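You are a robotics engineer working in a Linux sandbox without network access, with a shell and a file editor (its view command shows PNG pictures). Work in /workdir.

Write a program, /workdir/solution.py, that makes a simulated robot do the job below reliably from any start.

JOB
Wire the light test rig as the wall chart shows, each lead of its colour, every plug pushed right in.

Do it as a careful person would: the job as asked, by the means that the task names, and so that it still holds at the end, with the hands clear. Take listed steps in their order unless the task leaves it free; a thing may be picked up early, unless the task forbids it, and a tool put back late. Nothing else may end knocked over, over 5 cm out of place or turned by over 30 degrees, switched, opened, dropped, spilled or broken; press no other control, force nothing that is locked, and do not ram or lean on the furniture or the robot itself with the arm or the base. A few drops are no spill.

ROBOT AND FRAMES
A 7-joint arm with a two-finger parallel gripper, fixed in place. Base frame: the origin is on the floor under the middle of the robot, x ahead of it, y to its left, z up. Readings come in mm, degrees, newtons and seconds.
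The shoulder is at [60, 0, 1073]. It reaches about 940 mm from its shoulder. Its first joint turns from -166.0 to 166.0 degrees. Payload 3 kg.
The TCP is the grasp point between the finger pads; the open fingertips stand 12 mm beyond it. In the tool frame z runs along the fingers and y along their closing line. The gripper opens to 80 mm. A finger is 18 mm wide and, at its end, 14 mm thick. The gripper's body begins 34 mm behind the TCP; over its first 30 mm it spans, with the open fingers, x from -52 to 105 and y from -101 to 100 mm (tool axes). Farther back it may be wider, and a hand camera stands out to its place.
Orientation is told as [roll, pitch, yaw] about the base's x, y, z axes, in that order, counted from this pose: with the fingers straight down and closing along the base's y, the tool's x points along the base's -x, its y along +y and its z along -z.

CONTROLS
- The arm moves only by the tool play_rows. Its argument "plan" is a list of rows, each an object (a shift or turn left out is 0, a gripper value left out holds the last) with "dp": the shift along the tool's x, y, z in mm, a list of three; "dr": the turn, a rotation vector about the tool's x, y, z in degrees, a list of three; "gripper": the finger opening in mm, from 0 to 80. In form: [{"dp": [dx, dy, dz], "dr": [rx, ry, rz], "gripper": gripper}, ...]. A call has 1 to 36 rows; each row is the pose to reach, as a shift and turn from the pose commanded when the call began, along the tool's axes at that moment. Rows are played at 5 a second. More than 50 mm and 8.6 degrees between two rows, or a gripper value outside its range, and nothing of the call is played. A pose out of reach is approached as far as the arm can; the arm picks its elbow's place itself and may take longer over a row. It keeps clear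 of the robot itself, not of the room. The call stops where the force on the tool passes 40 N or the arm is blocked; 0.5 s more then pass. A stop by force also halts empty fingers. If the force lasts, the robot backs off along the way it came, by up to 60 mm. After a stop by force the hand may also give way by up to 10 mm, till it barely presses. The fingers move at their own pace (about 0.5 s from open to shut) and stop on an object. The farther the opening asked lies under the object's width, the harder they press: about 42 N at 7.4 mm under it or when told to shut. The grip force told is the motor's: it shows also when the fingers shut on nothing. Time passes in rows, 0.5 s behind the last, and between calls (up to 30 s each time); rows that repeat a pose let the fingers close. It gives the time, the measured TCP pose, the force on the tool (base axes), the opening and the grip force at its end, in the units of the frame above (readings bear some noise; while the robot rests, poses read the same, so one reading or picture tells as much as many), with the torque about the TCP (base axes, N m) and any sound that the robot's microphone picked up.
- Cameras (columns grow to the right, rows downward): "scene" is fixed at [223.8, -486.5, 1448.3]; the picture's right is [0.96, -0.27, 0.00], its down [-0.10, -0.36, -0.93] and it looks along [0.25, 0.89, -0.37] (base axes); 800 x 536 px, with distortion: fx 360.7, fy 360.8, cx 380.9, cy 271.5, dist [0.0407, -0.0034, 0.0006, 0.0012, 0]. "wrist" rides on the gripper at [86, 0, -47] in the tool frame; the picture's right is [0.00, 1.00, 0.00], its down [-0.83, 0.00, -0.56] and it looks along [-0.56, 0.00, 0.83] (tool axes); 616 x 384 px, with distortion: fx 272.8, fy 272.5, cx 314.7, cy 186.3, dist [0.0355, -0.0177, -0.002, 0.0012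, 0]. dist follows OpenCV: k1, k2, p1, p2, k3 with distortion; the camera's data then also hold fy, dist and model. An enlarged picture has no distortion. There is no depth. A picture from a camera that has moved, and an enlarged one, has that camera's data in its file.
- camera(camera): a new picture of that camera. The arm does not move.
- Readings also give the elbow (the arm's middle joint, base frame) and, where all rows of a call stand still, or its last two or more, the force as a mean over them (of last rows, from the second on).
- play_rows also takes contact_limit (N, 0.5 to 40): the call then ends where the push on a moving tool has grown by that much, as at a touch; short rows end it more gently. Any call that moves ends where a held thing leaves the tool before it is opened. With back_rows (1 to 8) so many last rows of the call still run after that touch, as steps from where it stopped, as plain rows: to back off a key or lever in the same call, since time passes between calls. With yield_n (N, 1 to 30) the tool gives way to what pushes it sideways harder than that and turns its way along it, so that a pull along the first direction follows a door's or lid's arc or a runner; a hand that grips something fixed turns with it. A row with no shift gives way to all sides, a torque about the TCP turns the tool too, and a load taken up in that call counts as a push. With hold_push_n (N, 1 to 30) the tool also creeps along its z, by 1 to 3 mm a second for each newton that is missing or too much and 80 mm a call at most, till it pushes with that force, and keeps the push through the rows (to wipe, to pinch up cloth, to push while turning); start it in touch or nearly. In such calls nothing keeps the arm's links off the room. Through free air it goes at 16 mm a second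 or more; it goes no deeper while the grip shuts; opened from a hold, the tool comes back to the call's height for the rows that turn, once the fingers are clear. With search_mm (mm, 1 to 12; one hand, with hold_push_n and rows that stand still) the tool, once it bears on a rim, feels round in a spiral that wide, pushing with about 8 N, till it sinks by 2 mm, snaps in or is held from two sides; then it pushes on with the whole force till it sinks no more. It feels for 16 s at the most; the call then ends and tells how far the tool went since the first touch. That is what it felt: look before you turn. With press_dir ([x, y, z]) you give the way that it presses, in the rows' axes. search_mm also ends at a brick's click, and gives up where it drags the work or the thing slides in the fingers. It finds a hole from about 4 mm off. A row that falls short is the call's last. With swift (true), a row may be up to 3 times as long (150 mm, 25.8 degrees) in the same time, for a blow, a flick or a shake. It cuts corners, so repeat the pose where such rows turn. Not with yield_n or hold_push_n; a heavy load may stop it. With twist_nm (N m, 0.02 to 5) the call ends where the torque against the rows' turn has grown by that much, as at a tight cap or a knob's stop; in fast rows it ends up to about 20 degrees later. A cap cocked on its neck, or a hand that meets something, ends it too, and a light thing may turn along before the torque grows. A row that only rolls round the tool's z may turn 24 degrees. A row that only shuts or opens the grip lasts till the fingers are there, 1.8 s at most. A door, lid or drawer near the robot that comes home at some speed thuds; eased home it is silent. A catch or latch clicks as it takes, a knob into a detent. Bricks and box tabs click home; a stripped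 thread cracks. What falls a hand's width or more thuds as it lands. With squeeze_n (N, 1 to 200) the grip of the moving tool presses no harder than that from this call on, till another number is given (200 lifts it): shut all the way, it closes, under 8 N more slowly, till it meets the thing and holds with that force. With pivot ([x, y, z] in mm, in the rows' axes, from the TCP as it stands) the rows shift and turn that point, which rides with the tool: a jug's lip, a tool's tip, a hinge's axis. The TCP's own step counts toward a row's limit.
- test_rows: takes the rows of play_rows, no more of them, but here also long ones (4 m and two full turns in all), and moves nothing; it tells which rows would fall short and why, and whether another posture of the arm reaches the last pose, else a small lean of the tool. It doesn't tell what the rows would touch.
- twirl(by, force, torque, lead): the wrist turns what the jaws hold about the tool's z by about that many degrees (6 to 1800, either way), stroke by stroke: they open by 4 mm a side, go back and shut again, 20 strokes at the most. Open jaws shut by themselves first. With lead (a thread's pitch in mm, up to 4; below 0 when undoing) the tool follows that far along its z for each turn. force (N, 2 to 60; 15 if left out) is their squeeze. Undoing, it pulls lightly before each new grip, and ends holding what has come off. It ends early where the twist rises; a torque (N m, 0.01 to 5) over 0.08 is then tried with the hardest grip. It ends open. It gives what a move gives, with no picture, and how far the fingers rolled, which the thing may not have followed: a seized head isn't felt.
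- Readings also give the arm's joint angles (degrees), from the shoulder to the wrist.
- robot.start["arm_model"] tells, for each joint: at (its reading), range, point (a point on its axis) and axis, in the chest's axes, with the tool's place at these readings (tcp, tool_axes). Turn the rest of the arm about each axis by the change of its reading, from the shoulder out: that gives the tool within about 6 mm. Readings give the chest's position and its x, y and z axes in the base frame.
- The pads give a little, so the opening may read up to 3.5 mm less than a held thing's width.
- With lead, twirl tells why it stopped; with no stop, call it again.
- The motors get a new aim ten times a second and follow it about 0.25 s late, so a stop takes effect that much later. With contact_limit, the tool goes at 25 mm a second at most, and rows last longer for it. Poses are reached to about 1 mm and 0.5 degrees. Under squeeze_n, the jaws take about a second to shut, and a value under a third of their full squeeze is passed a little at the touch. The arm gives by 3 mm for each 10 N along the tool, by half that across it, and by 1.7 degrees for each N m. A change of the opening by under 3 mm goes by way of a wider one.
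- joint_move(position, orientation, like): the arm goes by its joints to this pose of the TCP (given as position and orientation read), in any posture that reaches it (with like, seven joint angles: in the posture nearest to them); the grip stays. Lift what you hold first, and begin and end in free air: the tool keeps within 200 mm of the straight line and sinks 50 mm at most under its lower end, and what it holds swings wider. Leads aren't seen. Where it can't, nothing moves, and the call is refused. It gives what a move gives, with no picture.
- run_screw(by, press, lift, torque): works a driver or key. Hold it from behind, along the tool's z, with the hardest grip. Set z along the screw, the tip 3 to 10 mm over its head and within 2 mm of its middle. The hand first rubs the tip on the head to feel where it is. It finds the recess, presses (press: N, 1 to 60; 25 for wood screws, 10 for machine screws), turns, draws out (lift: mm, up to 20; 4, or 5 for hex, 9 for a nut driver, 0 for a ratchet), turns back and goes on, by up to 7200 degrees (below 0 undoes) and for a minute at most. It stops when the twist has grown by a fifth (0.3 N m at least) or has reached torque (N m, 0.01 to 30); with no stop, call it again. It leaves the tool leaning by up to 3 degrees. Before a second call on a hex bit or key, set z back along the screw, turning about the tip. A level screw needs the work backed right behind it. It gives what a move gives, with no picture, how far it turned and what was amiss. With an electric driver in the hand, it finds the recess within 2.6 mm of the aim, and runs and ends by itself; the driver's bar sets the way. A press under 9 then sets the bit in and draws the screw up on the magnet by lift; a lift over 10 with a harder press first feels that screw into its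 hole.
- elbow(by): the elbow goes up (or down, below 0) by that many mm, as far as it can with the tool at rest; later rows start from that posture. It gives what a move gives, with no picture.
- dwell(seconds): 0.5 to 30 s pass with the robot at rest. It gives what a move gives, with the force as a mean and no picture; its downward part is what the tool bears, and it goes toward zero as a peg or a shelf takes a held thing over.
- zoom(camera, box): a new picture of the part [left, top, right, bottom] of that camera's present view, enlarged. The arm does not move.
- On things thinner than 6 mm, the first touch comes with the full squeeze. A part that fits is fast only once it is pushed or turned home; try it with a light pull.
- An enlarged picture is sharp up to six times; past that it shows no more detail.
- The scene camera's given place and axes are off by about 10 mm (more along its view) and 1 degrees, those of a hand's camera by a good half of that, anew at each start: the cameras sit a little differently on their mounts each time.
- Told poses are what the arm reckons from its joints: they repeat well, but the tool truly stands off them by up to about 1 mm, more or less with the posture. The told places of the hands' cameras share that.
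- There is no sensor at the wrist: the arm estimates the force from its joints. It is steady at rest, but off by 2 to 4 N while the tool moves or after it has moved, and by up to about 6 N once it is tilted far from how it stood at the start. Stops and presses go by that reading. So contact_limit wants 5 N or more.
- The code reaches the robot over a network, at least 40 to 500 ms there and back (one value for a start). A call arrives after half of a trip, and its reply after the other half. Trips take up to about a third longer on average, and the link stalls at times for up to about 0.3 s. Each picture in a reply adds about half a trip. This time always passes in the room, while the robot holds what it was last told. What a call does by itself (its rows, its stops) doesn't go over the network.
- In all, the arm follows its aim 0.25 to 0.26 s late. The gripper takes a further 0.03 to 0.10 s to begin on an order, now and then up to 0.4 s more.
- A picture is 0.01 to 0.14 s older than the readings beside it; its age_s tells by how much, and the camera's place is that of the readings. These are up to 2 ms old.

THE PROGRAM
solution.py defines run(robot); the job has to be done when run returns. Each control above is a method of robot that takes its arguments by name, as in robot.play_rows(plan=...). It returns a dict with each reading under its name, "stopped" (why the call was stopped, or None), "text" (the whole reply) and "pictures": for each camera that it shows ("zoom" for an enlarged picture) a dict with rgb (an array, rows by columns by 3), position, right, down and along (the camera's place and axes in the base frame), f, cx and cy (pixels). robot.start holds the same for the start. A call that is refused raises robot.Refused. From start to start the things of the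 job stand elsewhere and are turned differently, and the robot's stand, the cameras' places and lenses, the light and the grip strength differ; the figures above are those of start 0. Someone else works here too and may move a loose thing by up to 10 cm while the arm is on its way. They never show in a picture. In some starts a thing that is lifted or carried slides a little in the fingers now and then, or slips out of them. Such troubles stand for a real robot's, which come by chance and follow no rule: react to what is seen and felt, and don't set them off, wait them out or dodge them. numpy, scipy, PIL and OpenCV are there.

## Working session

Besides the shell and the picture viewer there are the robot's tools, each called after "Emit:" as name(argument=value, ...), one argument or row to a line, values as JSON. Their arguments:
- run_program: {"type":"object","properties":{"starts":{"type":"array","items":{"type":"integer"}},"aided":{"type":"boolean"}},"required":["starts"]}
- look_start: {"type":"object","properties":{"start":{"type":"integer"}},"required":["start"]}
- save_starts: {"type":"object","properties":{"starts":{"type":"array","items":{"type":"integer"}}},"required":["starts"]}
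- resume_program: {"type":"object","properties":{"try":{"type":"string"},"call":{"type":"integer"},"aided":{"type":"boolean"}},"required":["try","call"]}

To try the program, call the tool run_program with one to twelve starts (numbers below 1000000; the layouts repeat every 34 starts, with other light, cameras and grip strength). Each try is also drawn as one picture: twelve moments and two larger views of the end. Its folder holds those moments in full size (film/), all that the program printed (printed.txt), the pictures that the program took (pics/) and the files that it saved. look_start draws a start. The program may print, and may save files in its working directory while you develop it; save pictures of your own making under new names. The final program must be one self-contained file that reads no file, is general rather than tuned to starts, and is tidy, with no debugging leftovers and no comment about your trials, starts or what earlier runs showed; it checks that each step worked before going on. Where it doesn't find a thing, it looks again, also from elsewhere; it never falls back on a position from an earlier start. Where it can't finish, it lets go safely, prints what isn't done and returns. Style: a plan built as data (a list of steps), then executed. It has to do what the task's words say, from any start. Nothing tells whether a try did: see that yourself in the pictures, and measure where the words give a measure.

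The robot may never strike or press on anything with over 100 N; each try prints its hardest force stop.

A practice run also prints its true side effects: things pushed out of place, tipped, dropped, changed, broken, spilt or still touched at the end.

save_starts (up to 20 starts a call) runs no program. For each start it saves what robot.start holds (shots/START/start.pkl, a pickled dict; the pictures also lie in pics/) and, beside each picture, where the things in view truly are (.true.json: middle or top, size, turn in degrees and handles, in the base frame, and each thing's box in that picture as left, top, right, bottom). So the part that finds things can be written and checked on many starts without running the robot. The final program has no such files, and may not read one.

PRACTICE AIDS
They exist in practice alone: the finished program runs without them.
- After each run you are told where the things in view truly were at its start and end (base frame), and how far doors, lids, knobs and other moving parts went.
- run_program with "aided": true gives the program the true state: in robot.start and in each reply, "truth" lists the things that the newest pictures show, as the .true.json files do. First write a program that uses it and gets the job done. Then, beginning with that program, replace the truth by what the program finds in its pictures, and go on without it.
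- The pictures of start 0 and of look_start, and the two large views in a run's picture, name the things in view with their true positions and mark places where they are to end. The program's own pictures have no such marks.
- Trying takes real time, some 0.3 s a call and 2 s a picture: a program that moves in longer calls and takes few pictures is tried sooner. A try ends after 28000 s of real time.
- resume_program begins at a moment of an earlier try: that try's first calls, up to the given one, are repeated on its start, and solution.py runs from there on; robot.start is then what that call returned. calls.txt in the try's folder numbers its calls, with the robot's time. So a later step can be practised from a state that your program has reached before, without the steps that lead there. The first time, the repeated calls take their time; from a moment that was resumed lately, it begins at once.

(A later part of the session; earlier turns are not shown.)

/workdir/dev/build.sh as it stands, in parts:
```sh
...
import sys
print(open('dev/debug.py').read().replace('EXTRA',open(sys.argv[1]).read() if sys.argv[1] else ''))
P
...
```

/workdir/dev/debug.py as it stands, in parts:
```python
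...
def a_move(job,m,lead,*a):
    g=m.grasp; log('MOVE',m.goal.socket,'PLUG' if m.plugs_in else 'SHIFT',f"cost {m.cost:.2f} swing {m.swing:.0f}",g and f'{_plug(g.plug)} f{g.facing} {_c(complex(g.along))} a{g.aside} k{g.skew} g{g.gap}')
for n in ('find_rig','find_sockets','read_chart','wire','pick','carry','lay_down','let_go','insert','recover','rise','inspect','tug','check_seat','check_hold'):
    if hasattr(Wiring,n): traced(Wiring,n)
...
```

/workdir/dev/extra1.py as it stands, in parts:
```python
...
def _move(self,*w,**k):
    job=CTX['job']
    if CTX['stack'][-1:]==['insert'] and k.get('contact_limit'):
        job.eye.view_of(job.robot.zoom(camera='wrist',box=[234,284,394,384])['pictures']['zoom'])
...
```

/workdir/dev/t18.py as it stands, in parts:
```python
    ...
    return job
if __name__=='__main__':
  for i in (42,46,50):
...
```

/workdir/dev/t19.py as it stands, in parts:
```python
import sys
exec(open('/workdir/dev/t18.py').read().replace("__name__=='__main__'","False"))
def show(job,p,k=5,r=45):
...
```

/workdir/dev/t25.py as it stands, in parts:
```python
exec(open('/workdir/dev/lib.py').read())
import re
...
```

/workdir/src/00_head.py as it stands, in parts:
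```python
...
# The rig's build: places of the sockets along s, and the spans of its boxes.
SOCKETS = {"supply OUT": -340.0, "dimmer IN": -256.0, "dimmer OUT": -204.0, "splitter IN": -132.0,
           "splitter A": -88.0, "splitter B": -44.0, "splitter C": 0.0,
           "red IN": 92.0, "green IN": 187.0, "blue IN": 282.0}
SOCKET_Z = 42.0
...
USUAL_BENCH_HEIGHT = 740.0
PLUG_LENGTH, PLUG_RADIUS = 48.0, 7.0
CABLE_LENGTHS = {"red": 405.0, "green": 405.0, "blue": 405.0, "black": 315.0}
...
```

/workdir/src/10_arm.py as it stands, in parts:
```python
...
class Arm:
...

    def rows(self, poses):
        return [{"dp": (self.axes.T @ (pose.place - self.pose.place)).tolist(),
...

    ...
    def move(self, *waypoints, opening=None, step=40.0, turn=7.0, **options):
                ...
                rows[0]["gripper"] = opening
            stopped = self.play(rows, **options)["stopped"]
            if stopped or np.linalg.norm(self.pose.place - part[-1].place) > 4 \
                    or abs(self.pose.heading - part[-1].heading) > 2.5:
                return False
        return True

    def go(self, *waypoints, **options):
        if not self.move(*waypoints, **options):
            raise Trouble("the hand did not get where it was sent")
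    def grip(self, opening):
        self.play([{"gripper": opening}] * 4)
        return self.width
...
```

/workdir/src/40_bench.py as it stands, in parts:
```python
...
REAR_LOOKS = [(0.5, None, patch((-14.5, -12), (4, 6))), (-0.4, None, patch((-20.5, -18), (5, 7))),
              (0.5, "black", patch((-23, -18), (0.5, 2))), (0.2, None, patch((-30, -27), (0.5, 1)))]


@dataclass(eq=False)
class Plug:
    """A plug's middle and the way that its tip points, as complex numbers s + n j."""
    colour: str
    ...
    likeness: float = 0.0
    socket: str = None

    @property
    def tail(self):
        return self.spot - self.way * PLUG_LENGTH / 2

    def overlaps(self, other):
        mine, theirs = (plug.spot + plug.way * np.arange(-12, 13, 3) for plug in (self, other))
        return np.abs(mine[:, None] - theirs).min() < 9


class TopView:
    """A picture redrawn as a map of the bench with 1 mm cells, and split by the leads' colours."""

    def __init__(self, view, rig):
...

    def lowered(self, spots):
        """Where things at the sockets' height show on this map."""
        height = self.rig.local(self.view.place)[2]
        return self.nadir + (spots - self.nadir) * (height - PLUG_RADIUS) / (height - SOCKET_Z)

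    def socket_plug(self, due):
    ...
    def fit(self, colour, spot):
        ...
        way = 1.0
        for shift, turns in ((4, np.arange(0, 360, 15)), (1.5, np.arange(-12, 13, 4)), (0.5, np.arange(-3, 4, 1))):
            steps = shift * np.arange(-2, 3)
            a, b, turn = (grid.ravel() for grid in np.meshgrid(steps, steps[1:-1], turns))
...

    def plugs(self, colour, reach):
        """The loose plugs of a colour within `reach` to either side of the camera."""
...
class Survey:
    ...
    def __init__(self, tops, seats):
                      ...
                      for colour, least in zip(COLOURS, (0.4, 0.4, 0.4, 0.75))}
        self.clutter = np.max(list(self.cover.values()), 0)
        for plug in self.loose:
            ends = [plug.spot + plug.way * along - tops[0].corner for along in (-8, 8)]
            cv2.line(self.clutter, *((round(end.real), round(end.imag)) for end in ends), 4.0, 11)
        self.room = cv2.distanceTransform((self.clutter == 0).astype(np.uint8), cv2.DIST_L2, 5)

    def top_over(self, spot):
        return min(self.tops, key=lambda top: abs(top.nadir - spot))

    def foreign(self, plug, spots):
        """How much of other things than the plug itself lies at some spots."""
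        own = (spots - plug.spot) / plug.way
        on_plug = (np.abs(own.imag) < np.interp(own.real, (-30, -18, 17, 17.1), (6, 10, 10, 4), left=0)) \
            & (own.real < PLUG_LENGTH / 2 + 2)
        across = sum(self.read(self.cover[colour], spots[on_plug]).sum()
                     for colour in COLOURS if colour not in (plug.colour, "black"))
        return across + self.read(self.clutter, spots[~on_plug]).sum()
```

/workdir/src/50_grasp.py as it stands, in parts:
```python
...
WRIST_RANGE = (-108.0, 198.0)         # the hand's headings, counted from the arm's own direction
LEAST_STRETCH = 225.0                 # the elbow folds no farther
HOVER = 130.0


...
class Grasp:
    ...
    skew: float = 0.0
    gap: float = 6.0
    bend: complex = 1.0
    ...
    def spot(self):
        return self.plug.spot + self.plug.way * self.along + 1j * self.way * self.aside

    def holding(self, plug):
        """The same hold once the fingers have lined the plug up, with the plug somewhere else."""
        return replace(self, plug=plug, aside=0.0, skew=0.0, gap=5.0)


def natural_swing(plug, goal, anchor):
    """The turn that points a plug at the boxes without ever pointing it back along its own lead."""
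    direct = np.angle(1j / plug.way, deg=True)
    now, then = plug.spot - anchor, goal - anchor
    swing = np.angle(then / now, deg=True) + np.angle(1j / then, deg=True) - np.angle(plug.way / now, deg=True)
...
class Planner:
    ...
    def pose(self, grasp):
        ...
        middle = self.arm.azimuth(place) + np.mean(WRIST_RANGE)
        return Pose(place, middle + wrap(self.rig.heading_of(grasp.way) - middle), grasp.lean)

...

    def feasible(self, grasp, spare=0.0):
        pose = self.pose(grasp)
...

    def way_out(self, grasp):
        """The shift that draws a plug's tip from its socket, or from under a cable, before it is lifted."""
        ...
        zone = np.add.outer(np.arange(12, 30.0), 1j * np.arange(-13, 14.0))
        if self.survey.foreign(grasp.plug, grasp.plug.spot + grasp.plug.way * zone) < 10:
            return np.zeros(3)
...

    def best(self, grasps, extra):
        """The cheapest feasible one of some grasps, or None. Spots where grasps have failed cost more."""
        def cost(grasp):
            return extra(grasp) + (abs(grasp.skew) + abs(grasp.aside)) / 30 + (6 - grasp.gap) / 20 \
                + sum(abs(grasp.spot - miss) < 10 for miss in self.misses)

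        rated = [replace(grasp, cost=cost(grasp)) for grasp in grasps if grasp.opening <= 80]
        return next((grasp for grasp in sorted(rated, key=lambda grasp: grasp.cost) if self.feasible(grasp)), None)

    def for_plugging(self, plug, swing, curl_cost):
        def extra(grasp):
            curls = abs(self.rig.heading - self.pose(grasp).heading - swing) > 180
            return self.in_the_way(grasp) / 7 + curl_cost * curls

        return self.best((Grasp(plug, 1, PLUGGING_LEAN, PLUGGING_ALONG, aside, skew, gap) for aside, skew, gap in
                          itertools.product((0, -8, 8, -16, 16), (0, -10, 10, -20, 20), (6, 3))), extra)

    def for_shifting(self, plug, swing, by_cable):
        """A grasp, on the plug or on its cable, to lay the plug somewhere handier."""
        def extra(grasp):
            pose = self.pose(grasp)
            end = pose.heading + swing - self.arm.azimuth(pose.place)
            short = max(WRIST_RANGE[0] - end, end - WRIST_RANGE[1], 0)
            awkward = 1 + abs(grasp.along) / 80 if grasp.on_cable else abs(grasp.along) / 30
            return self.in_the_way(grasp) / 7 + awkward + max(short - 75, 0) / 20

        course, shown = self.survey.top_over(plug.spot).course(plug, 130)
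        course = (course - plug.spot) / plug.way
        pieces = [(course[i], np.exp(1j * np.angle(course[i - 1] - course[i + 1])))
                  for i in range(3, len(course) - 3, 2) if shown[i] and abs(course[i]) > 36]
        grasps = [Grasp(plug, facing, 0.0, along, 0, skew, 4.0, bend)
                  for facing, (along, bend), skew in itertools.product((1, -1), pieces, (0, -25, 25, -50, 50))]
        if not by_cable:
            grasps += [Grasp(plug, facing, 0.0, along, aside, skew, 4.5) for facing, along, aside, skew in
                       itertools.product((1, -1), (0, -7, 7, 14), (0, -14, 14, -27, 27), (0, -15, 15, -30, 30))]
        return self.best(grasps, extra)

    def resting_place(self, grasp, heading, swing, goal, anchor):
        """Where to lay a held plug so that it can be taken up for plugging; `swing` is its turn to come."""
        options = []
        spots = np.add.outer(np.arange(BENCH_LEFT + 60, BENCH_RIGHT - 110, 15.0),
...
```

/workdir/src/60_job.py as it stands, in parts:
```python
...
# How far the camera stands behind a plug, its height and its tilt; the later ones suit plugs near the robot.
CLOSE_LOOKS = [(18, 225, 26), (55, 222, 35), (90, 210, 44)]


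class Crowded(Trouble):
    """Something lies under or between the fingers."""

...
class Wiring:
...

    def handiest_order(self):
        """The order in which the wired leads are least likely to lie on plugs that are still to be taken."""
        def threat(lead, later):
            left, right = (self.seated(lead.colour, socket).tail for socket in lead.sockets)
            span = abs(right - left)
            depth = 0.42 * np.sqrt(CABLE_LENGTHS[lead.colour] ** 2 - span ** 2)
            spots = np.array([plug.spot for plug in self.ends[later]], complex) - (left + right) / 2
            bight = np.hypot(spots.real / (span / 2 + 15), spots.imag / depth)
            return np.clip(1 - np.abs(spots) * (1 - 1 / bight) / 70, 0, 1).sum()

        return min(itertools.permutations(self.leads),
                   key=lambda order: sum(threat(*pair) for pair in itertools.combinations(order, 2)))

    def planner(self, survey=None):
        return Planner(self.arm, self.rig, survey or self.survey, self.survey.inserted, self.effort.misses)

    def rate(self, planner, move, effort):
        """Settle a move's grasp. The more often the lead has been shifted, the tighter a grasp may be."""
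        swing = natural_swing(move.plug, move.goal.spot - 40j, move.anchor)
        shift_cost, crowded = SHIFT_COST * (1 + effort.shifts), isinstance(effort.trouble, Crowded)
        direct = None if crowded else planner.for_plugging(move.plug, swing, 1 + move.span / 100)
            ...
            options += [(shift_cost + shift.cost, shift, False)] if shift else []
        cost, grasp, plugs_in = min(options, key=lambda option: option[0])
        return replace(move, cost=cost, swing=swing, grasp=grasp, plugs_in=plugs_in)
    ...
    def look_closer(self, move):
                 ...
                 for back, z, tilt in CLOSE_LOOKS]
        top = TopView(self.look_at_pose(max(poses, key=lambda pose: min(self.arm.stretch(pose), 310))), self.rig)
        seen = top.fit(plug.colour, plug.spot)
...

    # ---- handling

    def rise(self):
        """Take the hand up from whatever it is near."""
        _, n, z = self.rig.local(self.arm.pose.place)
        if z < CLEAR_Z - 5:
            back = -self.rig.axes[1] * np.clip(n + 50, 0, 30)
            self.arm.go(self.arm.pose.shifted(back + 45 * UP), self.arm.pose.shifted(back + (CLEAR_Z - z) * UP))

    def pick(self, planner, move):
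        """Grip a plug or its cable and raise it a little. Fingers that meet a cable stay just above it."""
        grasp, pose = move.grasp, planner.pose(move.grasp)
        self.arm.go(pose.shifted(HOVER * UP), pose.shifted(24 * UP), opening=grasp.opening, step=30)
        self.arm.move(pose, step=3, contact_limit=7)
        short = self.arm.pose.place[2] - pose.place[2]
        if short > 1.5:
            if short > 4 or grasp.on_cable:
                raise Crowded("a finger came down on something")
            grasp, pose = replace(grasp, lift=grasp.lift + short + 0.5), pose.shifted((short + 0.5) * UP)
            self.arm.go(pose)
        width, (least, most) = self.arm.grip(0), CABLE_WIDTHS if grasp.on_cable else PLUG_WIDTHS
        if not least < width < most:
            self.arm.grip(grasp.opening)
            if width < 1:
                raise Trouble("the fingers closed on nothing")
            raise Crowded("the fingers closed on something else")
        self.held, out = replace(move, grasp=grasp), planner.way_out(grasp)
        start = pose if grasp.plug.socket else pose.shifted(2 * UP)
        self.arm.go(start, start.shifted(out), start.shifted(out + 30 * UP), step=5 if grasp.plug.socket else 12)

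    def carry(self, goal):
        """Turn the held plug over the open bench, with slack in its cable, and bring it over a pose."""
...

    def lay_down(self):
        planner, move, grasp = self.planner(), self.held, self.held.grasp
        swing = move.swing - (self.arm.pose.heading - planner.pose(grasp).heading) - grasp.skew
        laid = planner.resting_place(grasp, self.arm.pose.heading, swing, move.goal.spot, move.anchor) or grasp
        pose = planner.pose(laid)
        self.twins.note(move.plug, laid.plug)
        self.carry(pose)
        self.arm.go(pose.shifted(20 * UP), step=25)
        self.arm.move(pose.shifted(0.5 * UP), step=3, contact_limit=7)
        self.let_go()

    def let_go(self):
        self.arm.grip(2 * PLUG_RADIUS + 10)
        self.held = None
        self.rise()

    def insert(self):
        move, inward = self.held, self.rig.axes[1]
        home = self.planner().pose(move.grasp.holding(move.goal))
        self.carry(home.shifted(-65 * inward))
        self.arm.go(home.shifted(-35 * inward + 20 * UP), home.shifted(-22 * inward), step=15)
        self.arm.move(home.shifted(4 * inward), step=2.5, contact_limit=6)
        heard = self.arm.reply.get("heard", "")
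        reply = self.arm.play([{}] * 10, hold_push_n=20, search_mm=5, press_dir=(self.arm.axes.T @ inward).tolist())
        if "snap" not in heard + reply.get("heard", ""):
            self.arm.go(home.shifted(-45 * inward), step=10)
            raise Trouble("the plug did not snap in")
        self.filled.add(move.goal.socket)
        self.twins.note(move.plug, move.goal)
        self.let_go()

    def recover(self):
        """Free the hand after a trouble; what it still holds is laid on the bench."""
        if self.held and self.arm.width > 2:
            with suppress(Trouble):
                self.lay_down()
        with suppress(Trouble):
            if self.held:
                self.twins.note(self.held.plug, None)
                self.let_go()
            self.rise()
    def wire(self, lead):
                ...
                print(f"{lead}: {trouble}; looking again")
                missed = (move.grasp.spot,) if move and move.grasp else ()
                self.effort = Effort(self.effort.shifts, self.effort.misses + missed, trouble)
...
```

```bash
cd /workdir && cp -r src tmp/src_012 && python - <<'P'
import re
def sub(path,old,new,count=1):
    s=open(path).read(); assert s.count(old)>=1,(path,old); assert count!=1 or s.count(old)==1,(path,old,s.count(old)); open(path,'w').write(s.replace(old,new))
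sub('src/00_head.py','PLUG_LENGTH, PLUG_RADIUS = 48.0, 7.0','PLUG_LENGTH, PLUG_BODY, PLUG_RADIUS = 48.0, 28.0, 7.0')
# ---- arm
sub('src/10_arm.py','''            stopped = self.play(rows, **options)["stopped"]
            if stopped or np.linalg.norm(self.pose.place - part[-1].place) > 4 \\
                    or abs(self.pose.heading - part[-1].heading) > 2.5:
                return False
        return True
''','''            stopped = self.play(rows, **options)["stopped"]
            if not stopped and not self.stands_at(part[-1]):
                rest = self.pose.toward(part[-1], step, turn)[:34]
                stopped = self.play(self.rows(rest + rest[-1:] * 2), **options)["stopped"]
            if stopped or not self.stands_at(part[-1]):
                return False
        return True
''')
sub('src/10_arm.py','''    def rows(self, poses):''','''    def stands_at(self, pose):
        return np.linalg.norm(self.pose.place - pose.place) < 4 and abs(self.pose.heading - pose.heading) < 2.5

    def rows(self, poses):''')
# ---- bench
sub('src/40_bench.py','''    """A plug's middle and the way that its tip points, as complex numbers s + n j."""''','''    """A plug's middle and the way that its tip points, as complex numbers s + n j; it may dip its tip."""''')
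sub('src/40_bench.py','''    socket: str = None

''','''    socket: str = None
    dip: float = 0.0

''')
sub('src/40_bench.py','''    def lowered(self, spots):
        """Where things at the sockets' height show on this map."""
        height = self.rig.local(self.view.place)[2]
        return self.nadir + (spots - self.nadir) * (height - PLUG_RADIUS) / (height - SOCKET_Z)
''','''    def lowered(self, spots, z=SOCKET_Z):
        """Where raised things show on this map."""
        height = self.rig.local(self.view.place)[2]
        return self.nadir + (spots - self.nadir) * (height - PLUG_RADIUS) / (height - z)
''')
sub('src/40_bench.py','''        for shift, turns in ((4, np.arange(0, 360, 15)), (1.5, np.arange(-12, 13, 4)), (0.5, np.arange(-3, 4, 1))):
''','''        for shift, turns in FIT_STAGES:
''')
sub('src/40_bench.py','''              (0.5, "black", patch((-23, -18), (0.5, 2))), (0.2, None, patch((-30, -27), (0.5, 1)))]
''','''              (0.5, "black", patch((-23, -18), (0.5, 2))), (0.2, None, patch((-30, -27), (0.5, 1)))]
FIT_STAGES = [(4, np.arange(0, 360, 15)), (4, np.r_[-8:9:8, 164:197:8]), (1.5, np.arange(-12, 13, 4)),
              (0.5, np.arange(-3, 4))]
''')
sub('src/40_bench.py','''    def plugs(self, colour, reach):''','''    def dip(self, side_view, plug):
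        """How far its cable tips a plug onto its nose: the slope at which this map and one from aside agree."""
        def mismatch(dip, aside):
            heights = PLUG_RADIUS + (PLUG_BODY / 2 - shape.real) * np.tan(np.radians(dip))
            mine, theirs = (top.read(top.paint[plug.colour], top.lowered(plug.spot + plug.way * (shape + off), heights))
                            for top, off in ((self, 0), (side_view, 1j * aside)))
            return np.mean((mine - theirs) ** 2) + (aside ** 2 + abs(dip) / 4) / 1000

        shape = np.add.outer(np.arange(-36, PLUG_BODY / 2, 1.5), 1j * np.arange(-11, 11.1, 0.5)).ravel()
        return min(itertools.product(range(-6, 33, 2), np.arange(-2.5, 2.6, 0.5)), key=lambda fit: mismatch(*fit))[0]

    def plugs(self, colour, reach):''')
P
cat > dev/t27.py <<'P'
exec(open('/workdir/dev/lib.py').read())
# detection statistics over recorded surveys
import time
NEW=FIT_STAGES; OLD=[NEW[0]]+NEW[2:]
res={0:[],1:[]}
for run in sys.argv[1:]:
    R=rec(run); S=surveys(R)
    for i in S[1::2][:10]:
        xs=R['views'][i-2:i+1]; rig=xs[-1]['frame']; tops=[TopView(x['v'],rig) for x in xs]
        T={}
        for x in xs:
            for t in x['truth']:
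                if 'plug' in t['name'] and rig.local(t['centre'])[2]<20: T[tuple(np.round(np.array(t['centre'])/3))]=(t['name'].split()[0],rig.spot_of(t['centre']))
        T=list(T.values()); T=[t for k,t in enumerate(T) if all(abs(t[1]-u[1])>5 for u in T[:k])]
        col={'supply OUT':'black','dimmer IN':'black','dimmer OUT':'black','splitter IN':'black','splitter A':'green','splitter B':'blue','splitter C':'red','red IN':'red','green IN':'green','blue IN':'blue'}
        seats=[Plug(col[s],complex(xs[-1]['sockets'][s],-12.5),1j,socket=s) for s in xs[-1]['seated']]
        for k,FIT_STAGES in enumerate((OLD,NEW)):
            sv=Survey(tops,seats)
            miss=[(c,np.round(s)) for c,s in T if not any(p.colour==c and abs(p.spot-s)<6 for p in sv.loose)]
            false=[(p.colour,np.round(p.spot),round(p.likeness,2)) for p in sv.loose if not any(p.colour==c and abs(p.spot-s)<6 for c,s in T)]
            res[k].append((len(T),len(miss),len(false)))
            if miss or false: print(run,i,'new' if k else 'old',str(miss).replace('np.complex128',''),str(false).replace('np.complex128','').replace('np.float64',''))
for k in res: print(k,np.sum(res[k],0))
P
python dev/t27.py 012_start11 012_start5 012_start2 012_start3 012_start9 012_start16 010_start33 010_start7 010_start0
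```

```text
012_start11 13 old [('black', (-219-178j))] []
012_start5 50 old [('green', (47-169j))] [('green', (52-165j), (1.24))]
012_start5 50 new [('green', (47-169j))] [('green', (52-166j), (1.25))]
012_start5 93 old [('green', (70-100j))] []
012_start5 93 new [('green', (70-100j))] []
010_start0 23 old [] [('black', (-113-167j), (0.82))]
010_start0 23 new [] [('black', (-113-167j), (0.82))]
0 [419   3   2]
1 [419   2   2]
```

```bash
cd /workdir && cat > dev/ed.py <<'P'
def sub(path,old,new):
    path='/workdir/src/'+path; s=open(path).read(); assert s.count(old)==1,(path,old,s.count(old)); open(path,'w').write(s.replace(old,new))
def between(path,a,b,new):
    path='/workdir/src/'+path; s=open(path).read(); i=s.index(a); j=s.index(b,i) if b else len(s); open(path,'w').write(s[:i]+new+s[j:])
P
python - <<'P'
exec(open('dev/ed.py').read())
between('40_bench.py','        self.clutter = np.max(','    def top_over','''        self.clutter = np.max(list(self.cover.values()), 0)
        self.bodies = np.zeros_like(self.clutter)
        for plug in self.loose:
            ends = [plug.spot + plug.way * along - tops[0].corner for along in (-8, 8)]
            cv2.line(self.bodies, *((round(end.real), round(end.imag)) for end in ends), 1.0, 11)
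        self.room = cv2.distanceTransform((self.clutter + self.bodies == 0).astype(np.uint8), cv2.DIST_L2, 5)

''')
between('40_bench.py','    def foreign(',None,'''    def foreign(self, plug, spots):
        """How many of some spots show other things: cables beside the plug, cables across it, and other plugs."""
        own = (spots - plug.spot) / plug.way
        on_plug = (np.abs(own.imag) < np.interp(own.real, (-30, -18, 17, 17.1), (6, 10, 10, 4), left=0)) \\
            & (own.real < PLUG_LENGTH / 2 + 2)
        on_body = (np.abs(own.imag) < 5) & (np.abs(own.real) < 10)
        across = sum(self.read(self.cover[colour], spots[on_body if colour == "black" else on_plug]).sum()
                     for colour in COLOURS if colour != plug.colour)
        return np.array([self.read(self.clutter, spots[~on_plug]).sum(), across,
                         self.read(self.bodies, spots[~on_plug]).sum()])
''')

sub('50_grasp.py','''LEAST_STRETCH = 225.0 ''','''LOW, RAISED = 0.7, 4.7                # the fingertips' heights; raised ones pass over a cable
LEAST_STRETCH = 225.0 ''')
between('50_grasp.py','    gap: float = 6.0','    @property\n    def on_cable','''    lift: float = LOW
    gap: float = 6.0
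    bend: complex = 1.0
    cost: float = 0.0

''')
between('50_grasp.py','    @property\n    def height','    @property\n    def way','''    @property
    def over_axis(self):
        lean = np.radians(abs(self.lean))
        return FINGER_REACH * np.cos(lean) + FINGER_WIDTH / 2 * np.sin(lean) + self.lift - PLUG_RADIUS

    @property
    def height(self):
        """The TCP's height over the bench. A plug that dips rests on the front edge of its body."""
        tipped = (PLUG_BODY / 2 - self.along.real) * np.sin(np.radians(self.plug.dip))
        return self.over_axis + tipped + (SOCKET_Z if self.plug.socket else PLUG_RADIUS)

''')
sub('50_grasp.py','''        return self.plug.spot + self.plug.way * self.along + 1j * self.way * self.aside
''','''        along = self.along + self.over_axis * np.sin(np.radians(self.plug.dip))
        return self.plug.spot + self.plug.way * along + 1j * self.way * self.aside
''')
sub('50_grasp.py','''        return replace(self, plug=plug, aside=0.0, skew=0.0, gap=5.0)
''','''        return replace(self, plug=plug, aside=0.0, skew=0.0, gap=5.0)

    def likeness(self, other):
        """1 for much the same grasp, less for one near by."""
        apart = abs(self.plug.spot + self.plug.way * self.along - other.plug.spot - other.plug.way * other.along)
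        return 1.0 if apart < 6 and self.lift == other.lift else 0.3 * (apart < 25)
''')
sub('50_grasp.py','''wrap(self.rig.heading_of(grasp.way) - middle), grasp.lean)''','''wrap(self.rig.heading_of(grasp.way) - middle), grasp.lean - grasp.plug.dip)''')
between('50_grasp.py','    def feasible(','    def way_out','''    def reachable(self, pose, spare=0.0):
        winding = pose.heading - self.arm.azimuth(pose.place)
        return WRIST_RANGE[0] + spare <= winding <= WRIST_RANGE[1] - spare and self.arm.stretch(pose) > LEAST_STRETCH

    def feasible(self, grasp, spare=0.0):
        pose = self.pose(grasp)
        return self.reachable(pose.shifted(HOVER * UP), spare) and self.clear(pose, grasp.opening)

    def in_the_way(self, grasp):
        """A cost for the things that the fingers would land on or sweep up."""
        reach = grasp.opening / 2 + FINGER_THICKNESS + 1
        zone = np.add.outer(np.arange(-12, 13, 1.5), 1j * np.arange(-reach, reach, 1.5))
        weights = (0.012 if grasp.lift >= RAISED else 0.32, 0.32, 1.0)
        return self.survey.foreign(grasp.piece, grasp.spot + grasp.way * zone) @ weights

''')
sub('50_grasp.py','''grasp.plug.spot + grasp.plug.way * zone) < 10:''','''grasp.plug.spot + grasp.plug.way * zone).sum() < 10:''')
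between('50_grasp.py','    def best(',None,'''    def best(self, grasps, extra):
        """The cheapest feasible one of some grasps, or None. Those like a grasp that has failed cost more."""
        def cost(grasp):
            odd = (abs(grasp.skew) + abs(grasp.aside)) / 30 + (6 - grasp.gap) / 20 + (grasp.lift - LOW) / 6
            return odd + self.in_the_way(grasp) + 5 * sum(map(grasp.likeness, self.misses)) + extra(grasp)

        rated = [replace(grasp, cost=cost(grasp)) for grasp in grasps if grasp.opening <= 80]
        return next((grasp for grasp in sorted(rated, key=lambda grasp: grasp.cost) if self.feasible(grasp)), None)

    def for_plugging(self, plug, swing, curl_cost):
        def extra(grasp):
            return curl_cost * (abs(self.rig.heading - self.pose(grasp).heading - swing) > 180)

        styles = itertools.product((0, -8, 8, -16, 16), (0, -10, 10, -20, 20), (LOW, RAISED), (6, 3))
        return self.best((Grasp(plug, 1, PLUGGING_LEAN, PLUGGING_ALONG, *style) for style in styles), extra)

    def for_shifting(self, plug, swing):
        """A grasp to lay the plug somewhere handier; at need one that only drags it out by its cable."""
        def extra(grasp):
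            if grasp.on_cable:
                return DRAG_COST + abs(grasp.along) / 80
            pose = self.pose(grasp)
            end = pose.heading + swing - self.arm.azimuth(pose.place)
            return abs(grasp.along) / 30 + max(WRIST_RANGE[0] - 75 - end, end - WRIST_RANGE[1] - 75, 0) / 20

        course, shown = self.survey.top_over(plug.spot).course(plug, 130)
        course = (course - plug.spot) / plug.way
        pieces = [(course[i], np.exp(1j * np.angle(course[i - 1] - course[i + 1])))
                  for i in range(3, len(course) - 3, 2) if shown[i] and abs(course[i]) > 36]
        grasps = [Grasp(plug, facing, 0.0, along, skew=skew, gap=4.0, bend=bend)
                  for facing, (along, bend), skew in itertools.product((1, -1), pieces, (0, -25, 25, -50, 50))]
        styles = itertools.product((0, -7, 7, 14), (0, -14, 14, -27, 27), (0, -15, 15, -30, 30), (LOW, RAISED))
        return self.best(grasps + [Grasp(plug, facing, 0.0, *style, gap=4.5) for style in styles for facing in (1, -1)],
                         extra)

    def resting_spots(self, move, near):
        """Spots where a plug may be laid, each with a cost; best is free room near a given spot."""
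        spots = np.add.outer(np.arange(BENCH_LEFT + 60, BENCH_RIGHT - 110, 15.0),
                             1j * np.arange(BENCH_FRONT + 60, -90, 15.0)).ravel()
        costs = np.maximum(40 - self.survey.read(self.survey.room, spots), 0) / 12 \\
            + np.abs(spots - near) / 200 + np.abs(spots - move.goal.spot) / 400 \\
            + np.maximum(-200 - spots.imag, 0) / 50 \\
            + np.maximum(np.abs(spots - move.anchor) - CABLE_LENGTHS[move.plug.colour] + 100, 0) / 15 \\
            + np.maximum(70 - np.abs(spots - move.anchor), 0) / 25
        return spots, costs

    def laid_for_plugging(self, move):
        """The hold in which to lay the held plug down, turned so far that it can be taken up for plugging."""
        grasp, hand = move.grasp, self.arm.pose
        swing = move.swing - (hand.heading - self.pose(grasp).heading) - grasp.skew
        spots, costs = self.resting_spots(move, grasp.plug.spot + self.rig.spot_of(hand.place) - grasp.spot)
        options = [(cost + abs(abs(left) - 45) / 120, spot, left) for cost, spot in zip(costs, spots)
                   for left in np.arange(0, abs(swing) + 15, 15.0) * np.sign(swing)]
        for _, spot, left in sorted(options, key=lambda option: option[0]):
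            laid = grasp.holding(Plug(grasp.plug.colour, spot, 1j * np.exp(-1j * np.radians(left))))
            if abs(self.pose(laid).heading - hand.heading - (swing - left)) < 90 and self.feasible(laid) \\
                    and self.feasible(Grasp(laid.plug, 1, PLUGGING_LEAN, PLUGGING_ALONG), 20):
                return laid
        return grasp

    def dragged_out(self, move):
        """The hold in which to leave the held cable, drawn away from its plug and not turned."""
        grasp, plug = move.grasp, move.plug
        pull = (grasp.spot - plug.spot) / abs(grasp.spot - plug.spot)
        spots, costs = self.resting_spots(move, plug.spot)
        held = spots + grasp.spot - plug.spot
        costs += np.abs(spots - plug.spot - 70 * pull) / 40 + np.maximum(BENCH_FRONT + 25 - held.imag, 0) / 10 \\
            + np.maximum(np.abs(held - move.anchor) + abs(grasp.along) - CABLE_LENGTHS[plug.colour] + 70, 0) / 10
        holds = (replace(grasp, plug=replace(plug, spot=spot)) for spot in spots[costs.argsort()])
        return next((hold for hold in holds if self.feasible(hold)
                     and abs(self.pose(hold).heading - self.arm.pose.heading) < 90), grasp)
''')
sub('50_grasp.py','HOVER = 130.0\n','HOVER, DRAG_COST = 130.0, 4.0\n')

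# ---- job
between('60_job.py','class Crowded','@dataclass\nclass Move','')
sub('60_job.py','''CLOSE_LOOKS = [(18, 225, 26), (55, 222, 35), (90, 210, 44)]
''','''CLOSE_LOOKS = [(18, 225, 26), (55, 222, 35), (90, 210, 44)]
SIDE_STEPS = (135, -135, 95, -95)
# How far a held plug is taken to dip, at each try to push it in.
PUSH_TRIES = (0, 9, 0)
''')
between('60_job.py','    def handiest_order','    def planner','''    def handiest_order(self):
        """The order in which a lead is least likely to be in the way of another one's plugs."""
        def threat(lead, later):
            """What a wired lead would cover of a later one, and how far that one hems it in now."""
            left, right = (self.seated(lead.colour, socket).tail for socket in lead.sockets)
            span = abs(right - left)
            depth = 0.42 * np.sqrt(CABLE_LENGTHS[lead.colour] ** 2 - span ** 2)
            spots = np.array([plug.spot for plug in self.ends[later]], complex) - (left + right) / 2
            bight = np.hypot(spots.real / (span / 2 + 15), spots.imag / depth)
            hemmed = sum(min(planner.in_the_way(Grasp(plug, 1, PLUGGING_LEAN, PLUGGING_ALONG)) / 10, 1)
                         for plug in self.ends[lead]
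                         if any(abs(plug.spot - other.spot) < 130 for other in self.ends[later]))
            return np.clip(1 - np.abs(spots) * (1 - 1 / bight) / 70, 0, 1).sum() + hemmed

        planner = self.planner()
        threats = {pair: threat(*pair) for pair in itertools.permutations(self.leads, 2)}
        return min(itertools.permutations(self.leads),
                   key=lambda order: sum(threats[pair] for pair in itertools.combinations(order, 2)))

''')
between('60_job.py','        shift_cost, crowded =','        cost, grasp, plugs_in','''        shift_cost = SHIFT_COST * (1 + effort.shifts)
        direct = planner.for_plugging(move.plug, swing, 1 + move.span / 100)
        options = [(direct.cost, direct, True) if direct else (STUCK_COST, None, False)]
        if not direct or direct.cost > shift_cost:
            shift = planner.for_shifting(move.plug, swing)
            options += [(shift_cost + shift.cost, shift, False)] if shift else []
''')
between('60_job.py','        top = TopView(self.look_at_pose(max(','    # ---- handling','''        pose = max(poses, key=lambda pose: min(self.arm.stretch(pose), 310))
        top = TopView(self.look_at_pose(pose), self.rig)
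        seen = top.fit(plug.colour, plug.spot)
        if seen.likeness < 0.7 or abs(seen.spot - plug.spot) > 12 or abs(seen.way - plug.way) > 0.4:
            raise Trouble("the plug no longer lies where it was seen")
        plug.spot, plug.way = seen.spot, seen.way
        planner = self.planner(Survey([top], []))
        move = self.rate(planner, move, self.effort)
        if move.plugs_in:
            move.grasp.plug = replace(plug, dip=self.look_from_aside(planner, pose, top, plug))
        return planner, move

    def look_from_aside(self, planner, pose, top, plug):
        """How far the plug dips; a slight dip does no harm and is taken as none."""
        left = bearing(self.rig.heading_of(1j * plug.way))
        poses = [aside for aside in (pose.shifted(step * left) for step in SIDE_STEPS)
                 if planner.reachable(aside) and planner.clear(aside.shifted(25 * self.rig.axes[1] - 25 * UP), 80)]
        dip = top.dip(TopView(self.look_at_pose(poses[0]), self.rig), plug) if poses else 0
        return min(dip, 24) if dip > 4 else 0

''')
between('60_job.py','    def pick(','    def carry','''    def pick(self, planner, move):
        """Grip a plug or its cable and raise it a little. Fingers that meet a cable stay just above it."""
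        grasp, pose = move.grasp, planner.pose(move.grasp)
        self.arm.go(pose.shifted(HOVER * UP), pose.shifted(24 * UP), opening=grasp.opening, step=30)
        self.arm.move(pose, step=3, contact_limit=7)
        short = self.arm.pose.place[2] - pose.place[2]
        if short > 1.5:
            if grasp.lift + short > RAISED or grasp.on_cable:
                raise Trouble("a finger came down on something")
            grasp, pose = replace(grasp, lift=RAISED), pose.shifted((RAISED - grasp.lift) * UP)
            self.arm.go(pose)
        width, (least, most) = self.arm.grip(0), CABLE_WIDTHS if grasp.on_cable else PLUG_WIDTHS
        if not least < width < most:
            self.arm.grip(grasp.opening)
            raise Trouble("the fingers closed on " + ("nothing" if width < least else "something else"))
        self.held = replace(move, grasp=grasp)
        start, out = pose if grasp.plug.socket else pose.shifted(2 * UP), planner.way_out(grasp)
        self.arm.go(start, start.shifted(out), start.shifted(out + (14 if grasp.on_cable else 30) * UP),
                    step=5 if grasp.plug.socket else 12)

''')
between('60_job.py','    def lay_down','    def recover','''    def lay_down(self):
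        planner, move = self.planner(), self.held
        laid = planner.dragged_out(move) if move.grasp.on_cable else planner.laid_for_plugging(move)
        pose = planner.pose(laid)
        self.twins.note(move.plug, laid.plug)
        if not laid.on_cable:
            self.carry(pose)
        self.arm.go(pose.shifted(18 * UP), step=12 if laid.on_cable else 25)
        self.arm.move(pose.shifted(0.5 * UP), step=3, contact_limit=7)
        self.let_go()

    def let_go(self):
        self.arm.grip(2 * PLUG_RADIUS + 12)
        self.held = None
        self.rise()

    def push_in(self, home):
        """Bring the held plug to a socket and feel it in; tells whether it was heard to snap."""
        inward = self.rig.axes[1]
        self.carry(home.shifted(-65 * inward))
        self.arm.go(home.shifted(-35 * inward + 20 * UP), home.shifted(-22 * inward), step=15)
        self.arm.move(home.shifted(4 * inward), step=2.5, contact_limit=6)
        heard = self.arm.reply.get("heard", "")
        for push in (20, 28):
            heard += self.arm.play([{}] * 10, hold_push_n=push, search_mm=5,
                                   press_dir=(self.arm.axes.T @ inward).tolist()).get("heard", "")
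            if "snap" in heard:
                return True
        self.arm.go(home.shifted(-45 * inward), step=10)
        return False

    def insert(self):
        planner, move = self.planner(), self.held
        if not any(self.push_in(planner.pose(move.grasp.holding(replace(move.goal, dip=-dip)))) for dip in PUSH_TRIES):
            raise Trouble("the plug did not snap in")
        self.filled.add(move.goal.socket)
        self.twins.note(move.plug, move.goal)
        self.let_go()

''')
sub('60_job.py','missed = (move.grasp.spot,) if','missed = (move.grasp,) if')
sub('50_grasp.py','''        if self.survey.foreign(grasp.plug, grasp.plug.spot + grasp.plug.way * zone).sum() < 10:''','''        if grasp.on_cable or self.survey.foreign(grasp.plug, grasp.plug.spot + grasp.plug.way * zone).sum() < 10:''')
s=open('dev/debug.py').read()
s=s.replace("k{g.skew} g{g.gap}'","k{g.skew} g{g.gap} l{g.lift} d{g.plug.dip}'")
s=s.replace("'insert','recover'","'insert','push_in','look_from_aside','recover'")
s=s.replace("EXTRA\n","""_dip=TopView.dip
def _dip2(self,side,plug):
    d=_dip(self,side,plug); job=CTX['job']; T=[t for t in _truth(job,job.robot.truth) if abs(complex(t[1],t[2])-plug.spot)<10]
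    log('   DIP',d,'true',[(t[5],t[3]) for t in T],'base',round(abs(side.nadir-self.nadir))); return d
TopView.dip=_dip2
EXTRA
""")
open('dev/debug.py','w').write(s)
s=open('dev/extra1.py').read().replace("['insert']","['push_in']"); open('dev/extra1.py','w').write(s)
P
grep -n "let_go" -A3 runs/012_start18/log.txt | grep -B6 -A6 thud | cut -c1-200 | head -20; grep -n -B8 thud runs/012_start18/log.txt | cut -c1-200
```

```text
202-   #210 t412 look_over_bench play9  at -259.5,-114.7,290.1 w80.1 f[ 0. -0. -0.] q[31 24 41 97 -5 85 29]  
203-   #211 t414 look_over_bench join0 {'position': [265.4, 533.8, 1030.8], 'orientation': [0.2, 22.2, 45.0], 'like': [68.96896380554996, 0.0, 0.0, 96.9, 0.0, 84.9, 24.04453222602193]} at -260.2,-115.
204-   #213 t416 look_over_bench play9  at -19.3,-115.4,289.6 w80.1 f[ 1.  2. -0.] q[ 51  11  -7 108   1  83  -2]  
--
217:   #226 t440 lay_down/let_go play4  at 152.3,-192.9,13.3 w24.0 f[-2. -2. -1.] q[  26   28   -2  139    5   14 -161]  
218:   #227 t442 lay_down/let_go/rise play7  at 152.0,-193.4,164.9 w24.0 f[-1. -1.  1.] q[  29    4   -6  141    0   35 -157]  
219-   #228 t447 look_over_bench play22  at 219.5,-116.4,289.8 w80.1 f[-0.  0.  1.] q[ 35  20 -15  96  -4  85 -23]  {'heard': 'thud'}
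220-   #230 t449 look_over_bench play8  at -20.1,-115.4,288.9 w80.1 f[ 0.  2. -0.] q[ 48  11  -4 108   0  83  -1]  
221-   #232 t452 look_over_bench play9  at -259.9,-115.7,289.7 w80.1 f[ 1. -0. -0.] q[63 19  4 97  7 85 20]  
--
243:   #252 t494 insert/let_go play4  at 284.4,-14.7,49.9 w23.7 f[ 1. -3.  1.] q[ -2  47  21 100  -7  25 -30]  
244:   #253 t496 insert/let_go/rise play6  at 284.4,-44.3,165.2 w23.7 f[-1. -2. -0.] q[ -6  30  23 110  -5  30 -30]  
245-   #254 t498 look_over_bench play8  at 220.0,-115.2,289.6 w80.1 f[-1.  2.  1.] q[  6  21  19  96 -14  86 -16]  
211-   #220 t426 pick play10 {'contact_limit': 7} at 123.2,-243.5,13.3 w22.8 f[ 1. -2.  1.] q[ 34  24  -7 148  17   8 -65]  
212-   #221 t428 pick play4  at 123.2,-243.5,13.3 w12.9 f[ 0. -2.  1.] q[ 34  24  -7 148  17   8 -65]  
213-   #222 t430 pick play7  at 123.8,-243.7,44.5 w12.9 f[ 1. -1.  1.] q[ 37  18 -10 150  15  12 -63]  
214-   #223 t435 lay_down/carry play21  at 152.6,-192.6,114.6 w12.9 f[ 1. -1.  0.] q[  27   11   -4  142    2   27 -158]  
215-   #224 t436 lay_down play6  at 151.5,-192.9,32.8 w12.9 f[0. 0. 0.] q[  27   24   -3  140    5   16 -161]  
216-   #225 t439 lay_down play9 {'contact_limit': 7} at 152.3,-192.9,13.2 w12.9 f[-2. -2. -1.] q[  26   28   -2  139    5   14 -161]  
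217-   #226 t440 lay_down/let_go play4  at 152.3,-192.9,13.3 w24.0 f[-2. -2. -1.] q[  26   28   -2  139    5   14 -161]  
218-   #227 t442 lay_down/let_go/rise play7  at 152.0,-193.4,164.9 w24.0 f[-1. -1.  1.] q[  29    4   -6  141    0   35 -157]  
219:   #228 t447 look_over_bench play22  at 219.5,-116.4,289.8 w80.1 f[-0.  0.  1.] q[ 35  20 -15  96  -4  85 -23]  {'heard': 'thud'}
```

```bash
cd /workdir && python - <<'P'
exec(open('dev/ed.py').read())
between('60_job.py','    def rise(','    def pick(','''    def rise(self):
        """Take the empty hand up; just above the plugs it opens wide, so that nothing stays wedged in it."""
        start, (_, n, z) = self.arm.pose, self.rig.local(self.arm.pose.place)
        if z < CLEAR_Z - 5:
            back = -self.rig.axes[1] * np.clip(n + 50, 0, 30)
            self.arm.go(start.shifted(0.4 * back + 18 * UP))
            self.arm.grip(max(self.arm.width, PLUG_LENGTH + 6))
            self.arm.go(start.shifted(back + 45 * UP), start.shifted(back + (CLEAR_Z - z) * UP))

''')
sub('60_job.py','self.arm.grip(max(self.arm.width, PLUG_LENGTH + 6))','self.arm.grip(np.clip(self.arm.width, PLUG_LENGTH + 6, 80))')
sub('60_job.py','self.arm.grip(2 * PLUG_RADIUS + 12)','self.arm.grip(2 * PLUG_RADIUS + 10)')
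sub('10_arm.py','self.play([{"gripper": opening}] * 4)','self.play([{"gripper": float(opening)}] * 4)')
P
cat dev/extra1.py > dev/extra2.py; cat >> dev/extra2.py <<'P'
_fp=Planner.for_plugging
def _fp2(self,*a):
    g=_fp(self,*a); return g and replace(g,lift=RAISED)
Planner.for_plugging=_fp2
P
cat > dev/t28.py <<'P'
exec(open('/workdir/dev/t18.py').read().split("if __name__")[0])
import time
def show(m):
    g=m.grasp; return (m.goal.socket,'PLUG' if m.plugs_in else 'SHIFT',round(m.cost,2),g and (np.round(g.plug.spot),np.round(g.along),g.aside,g.skew,g.lift))
for a in sys.argv[1:]:
    run,i,k=a.split(':'); job=setup(run,int(i))
    for c in COLOURS: job.sort_ends([l for l in job.leads if l.colour==c])
    t=time.time(); m=job.choose_move(job.leads[int(k)]); print(a,str(show(m)).replace('np.complex128','').replace('np.float64',''),round(time.time()-t,1),[l.sockets[1] for l in job.handiest_order()])
    if m.grasp and not m.plugs_in:
        P=job.planner(); job.arm.pose=P.pose(m.grasp); l=P.dragged_out(m) if m.grasp.on_cable else P.laid_for_plugging(m); print('    laid',np.round(l.plug.spot),round(np.angle(l.plug.way/1j,deg=True)))
P
python dev/t28.py 012_start11:13:0 012_start11:18:0 012_start11:30:0 012_start11:53:1 012_start5:42:3 012_start5:46:3 012_start5:50:3 012_start5:54:3; for s in 2 9 16; do grep -B2 -E "v[0-9]+ MOVE.*SHIFT.*g4.0" runs/012_start$s/log.txt | grep -E "v[0-9]+ MOVE" | cut -c1-100; done
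```

```text
012_start11:13:0 ('dimmer IN', 'PLUG', (0.0), ((-270-176j), (-6.0), 0, 0, 0.7)) 0.7 ['splitter IN', 'dimmer IN', 'green IN', 'red IN', 'blue IN']
012_start11:18:0 ('dimmer IN', 'SHIFT', (2.56), ((-208-232j), np.int64(0), 0, 0, 4.7)) 0.2 ['splitter IN', 'dimmer IN', 'green IN', 'red IN', 'blue IN']
    laid (-283-193j) -45
012_start11:30:0 ('dimmer IN', 'SHIFT', (6.34), ((-257-240j), (-59-2j), 0.0, 0, 0.7)) 0.2 ['splitter IN', 'dimmer IN', 'green IN', 'red IN', 'blue IN']
    laid (-208-193j) 165
012_start11:53:1 ('splitter IN', 'SHIFT', (7.18), ((-226-42j), (-119+42j), 0.0, 0, 0.7)) 0.3 ['splitter IN', 'dimmer IN', 'green IN', 'red IN', 'blue IN']
    laid (-223-103j) 83
012_start5:42:3 ('green IN', 'PLUG', (0.95), ((18-217j), (-6.0), 0, 0, 4.7)) 0.6 ['dimmer IN', 'splitter IN', 'red IN', 'green IN', 'blue IN']
012_start5:46:3 ('green IN', 'PLUG', (1.67), ((87-180j), (-6.0), 0, 0, 4.7)) 0.9 ['dimmer IN', 'splitter IN', 'red IN', 'blue IN', 'green IN']
012_start5:50:3 ('green IN', 'PLUG', (1.12), ((52-166j), (-6.0), 0, 0, 4.7)) 0.6 ['dimmer IN', 'splitter IN', 'red IN', 'blue IN', 'green IN']
012_start5:54:3 ('splitter A', 'SHIFT', (5.61), ((68-129j), np.int64(14), 0, 0, 4.7)) 1.2 ['dimmer IN', 'splitter IN', 'red IN', 'green IN', 'blue IN']
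    laid (122-118j) -45
  v53 MOVE green IN SHIFT cost 4.39 swing 193 g(52,-156)@167 f1 (-1,-77) a0 k25 g4.0
  v57 MOVE green IN SHIFT cost 5.38 swing 194 g(52,-156)@166 f1 (-1,-75) a0 k25 g4.0
  v61 MOVE green IN SHIFT cost 5.52 swing 194 g(52,-156)@166 f1 (-2,-74) a0 k0 g4.0
  v34 MOVE green IN SHIFT cost 4.91 swing -179 g(54,-173)@179 f-1 (-115,-15) a0 k25 g4.0
  v43 MOVE splitter A SHIFT cost 3.08 swing -112 g(137,-181)@112 f1 (-39,-3) a0 k0 g4.0
  v19 MOVE supply OUT SHIFT cost 3.09 swing 23 k(-265,-40)@-23 f1 (-39,0) a0 k0 g4.0
```

```bash
cd /workdir && dev/build.sh dev/extra2.py
```

```text
1393 solution.py
```

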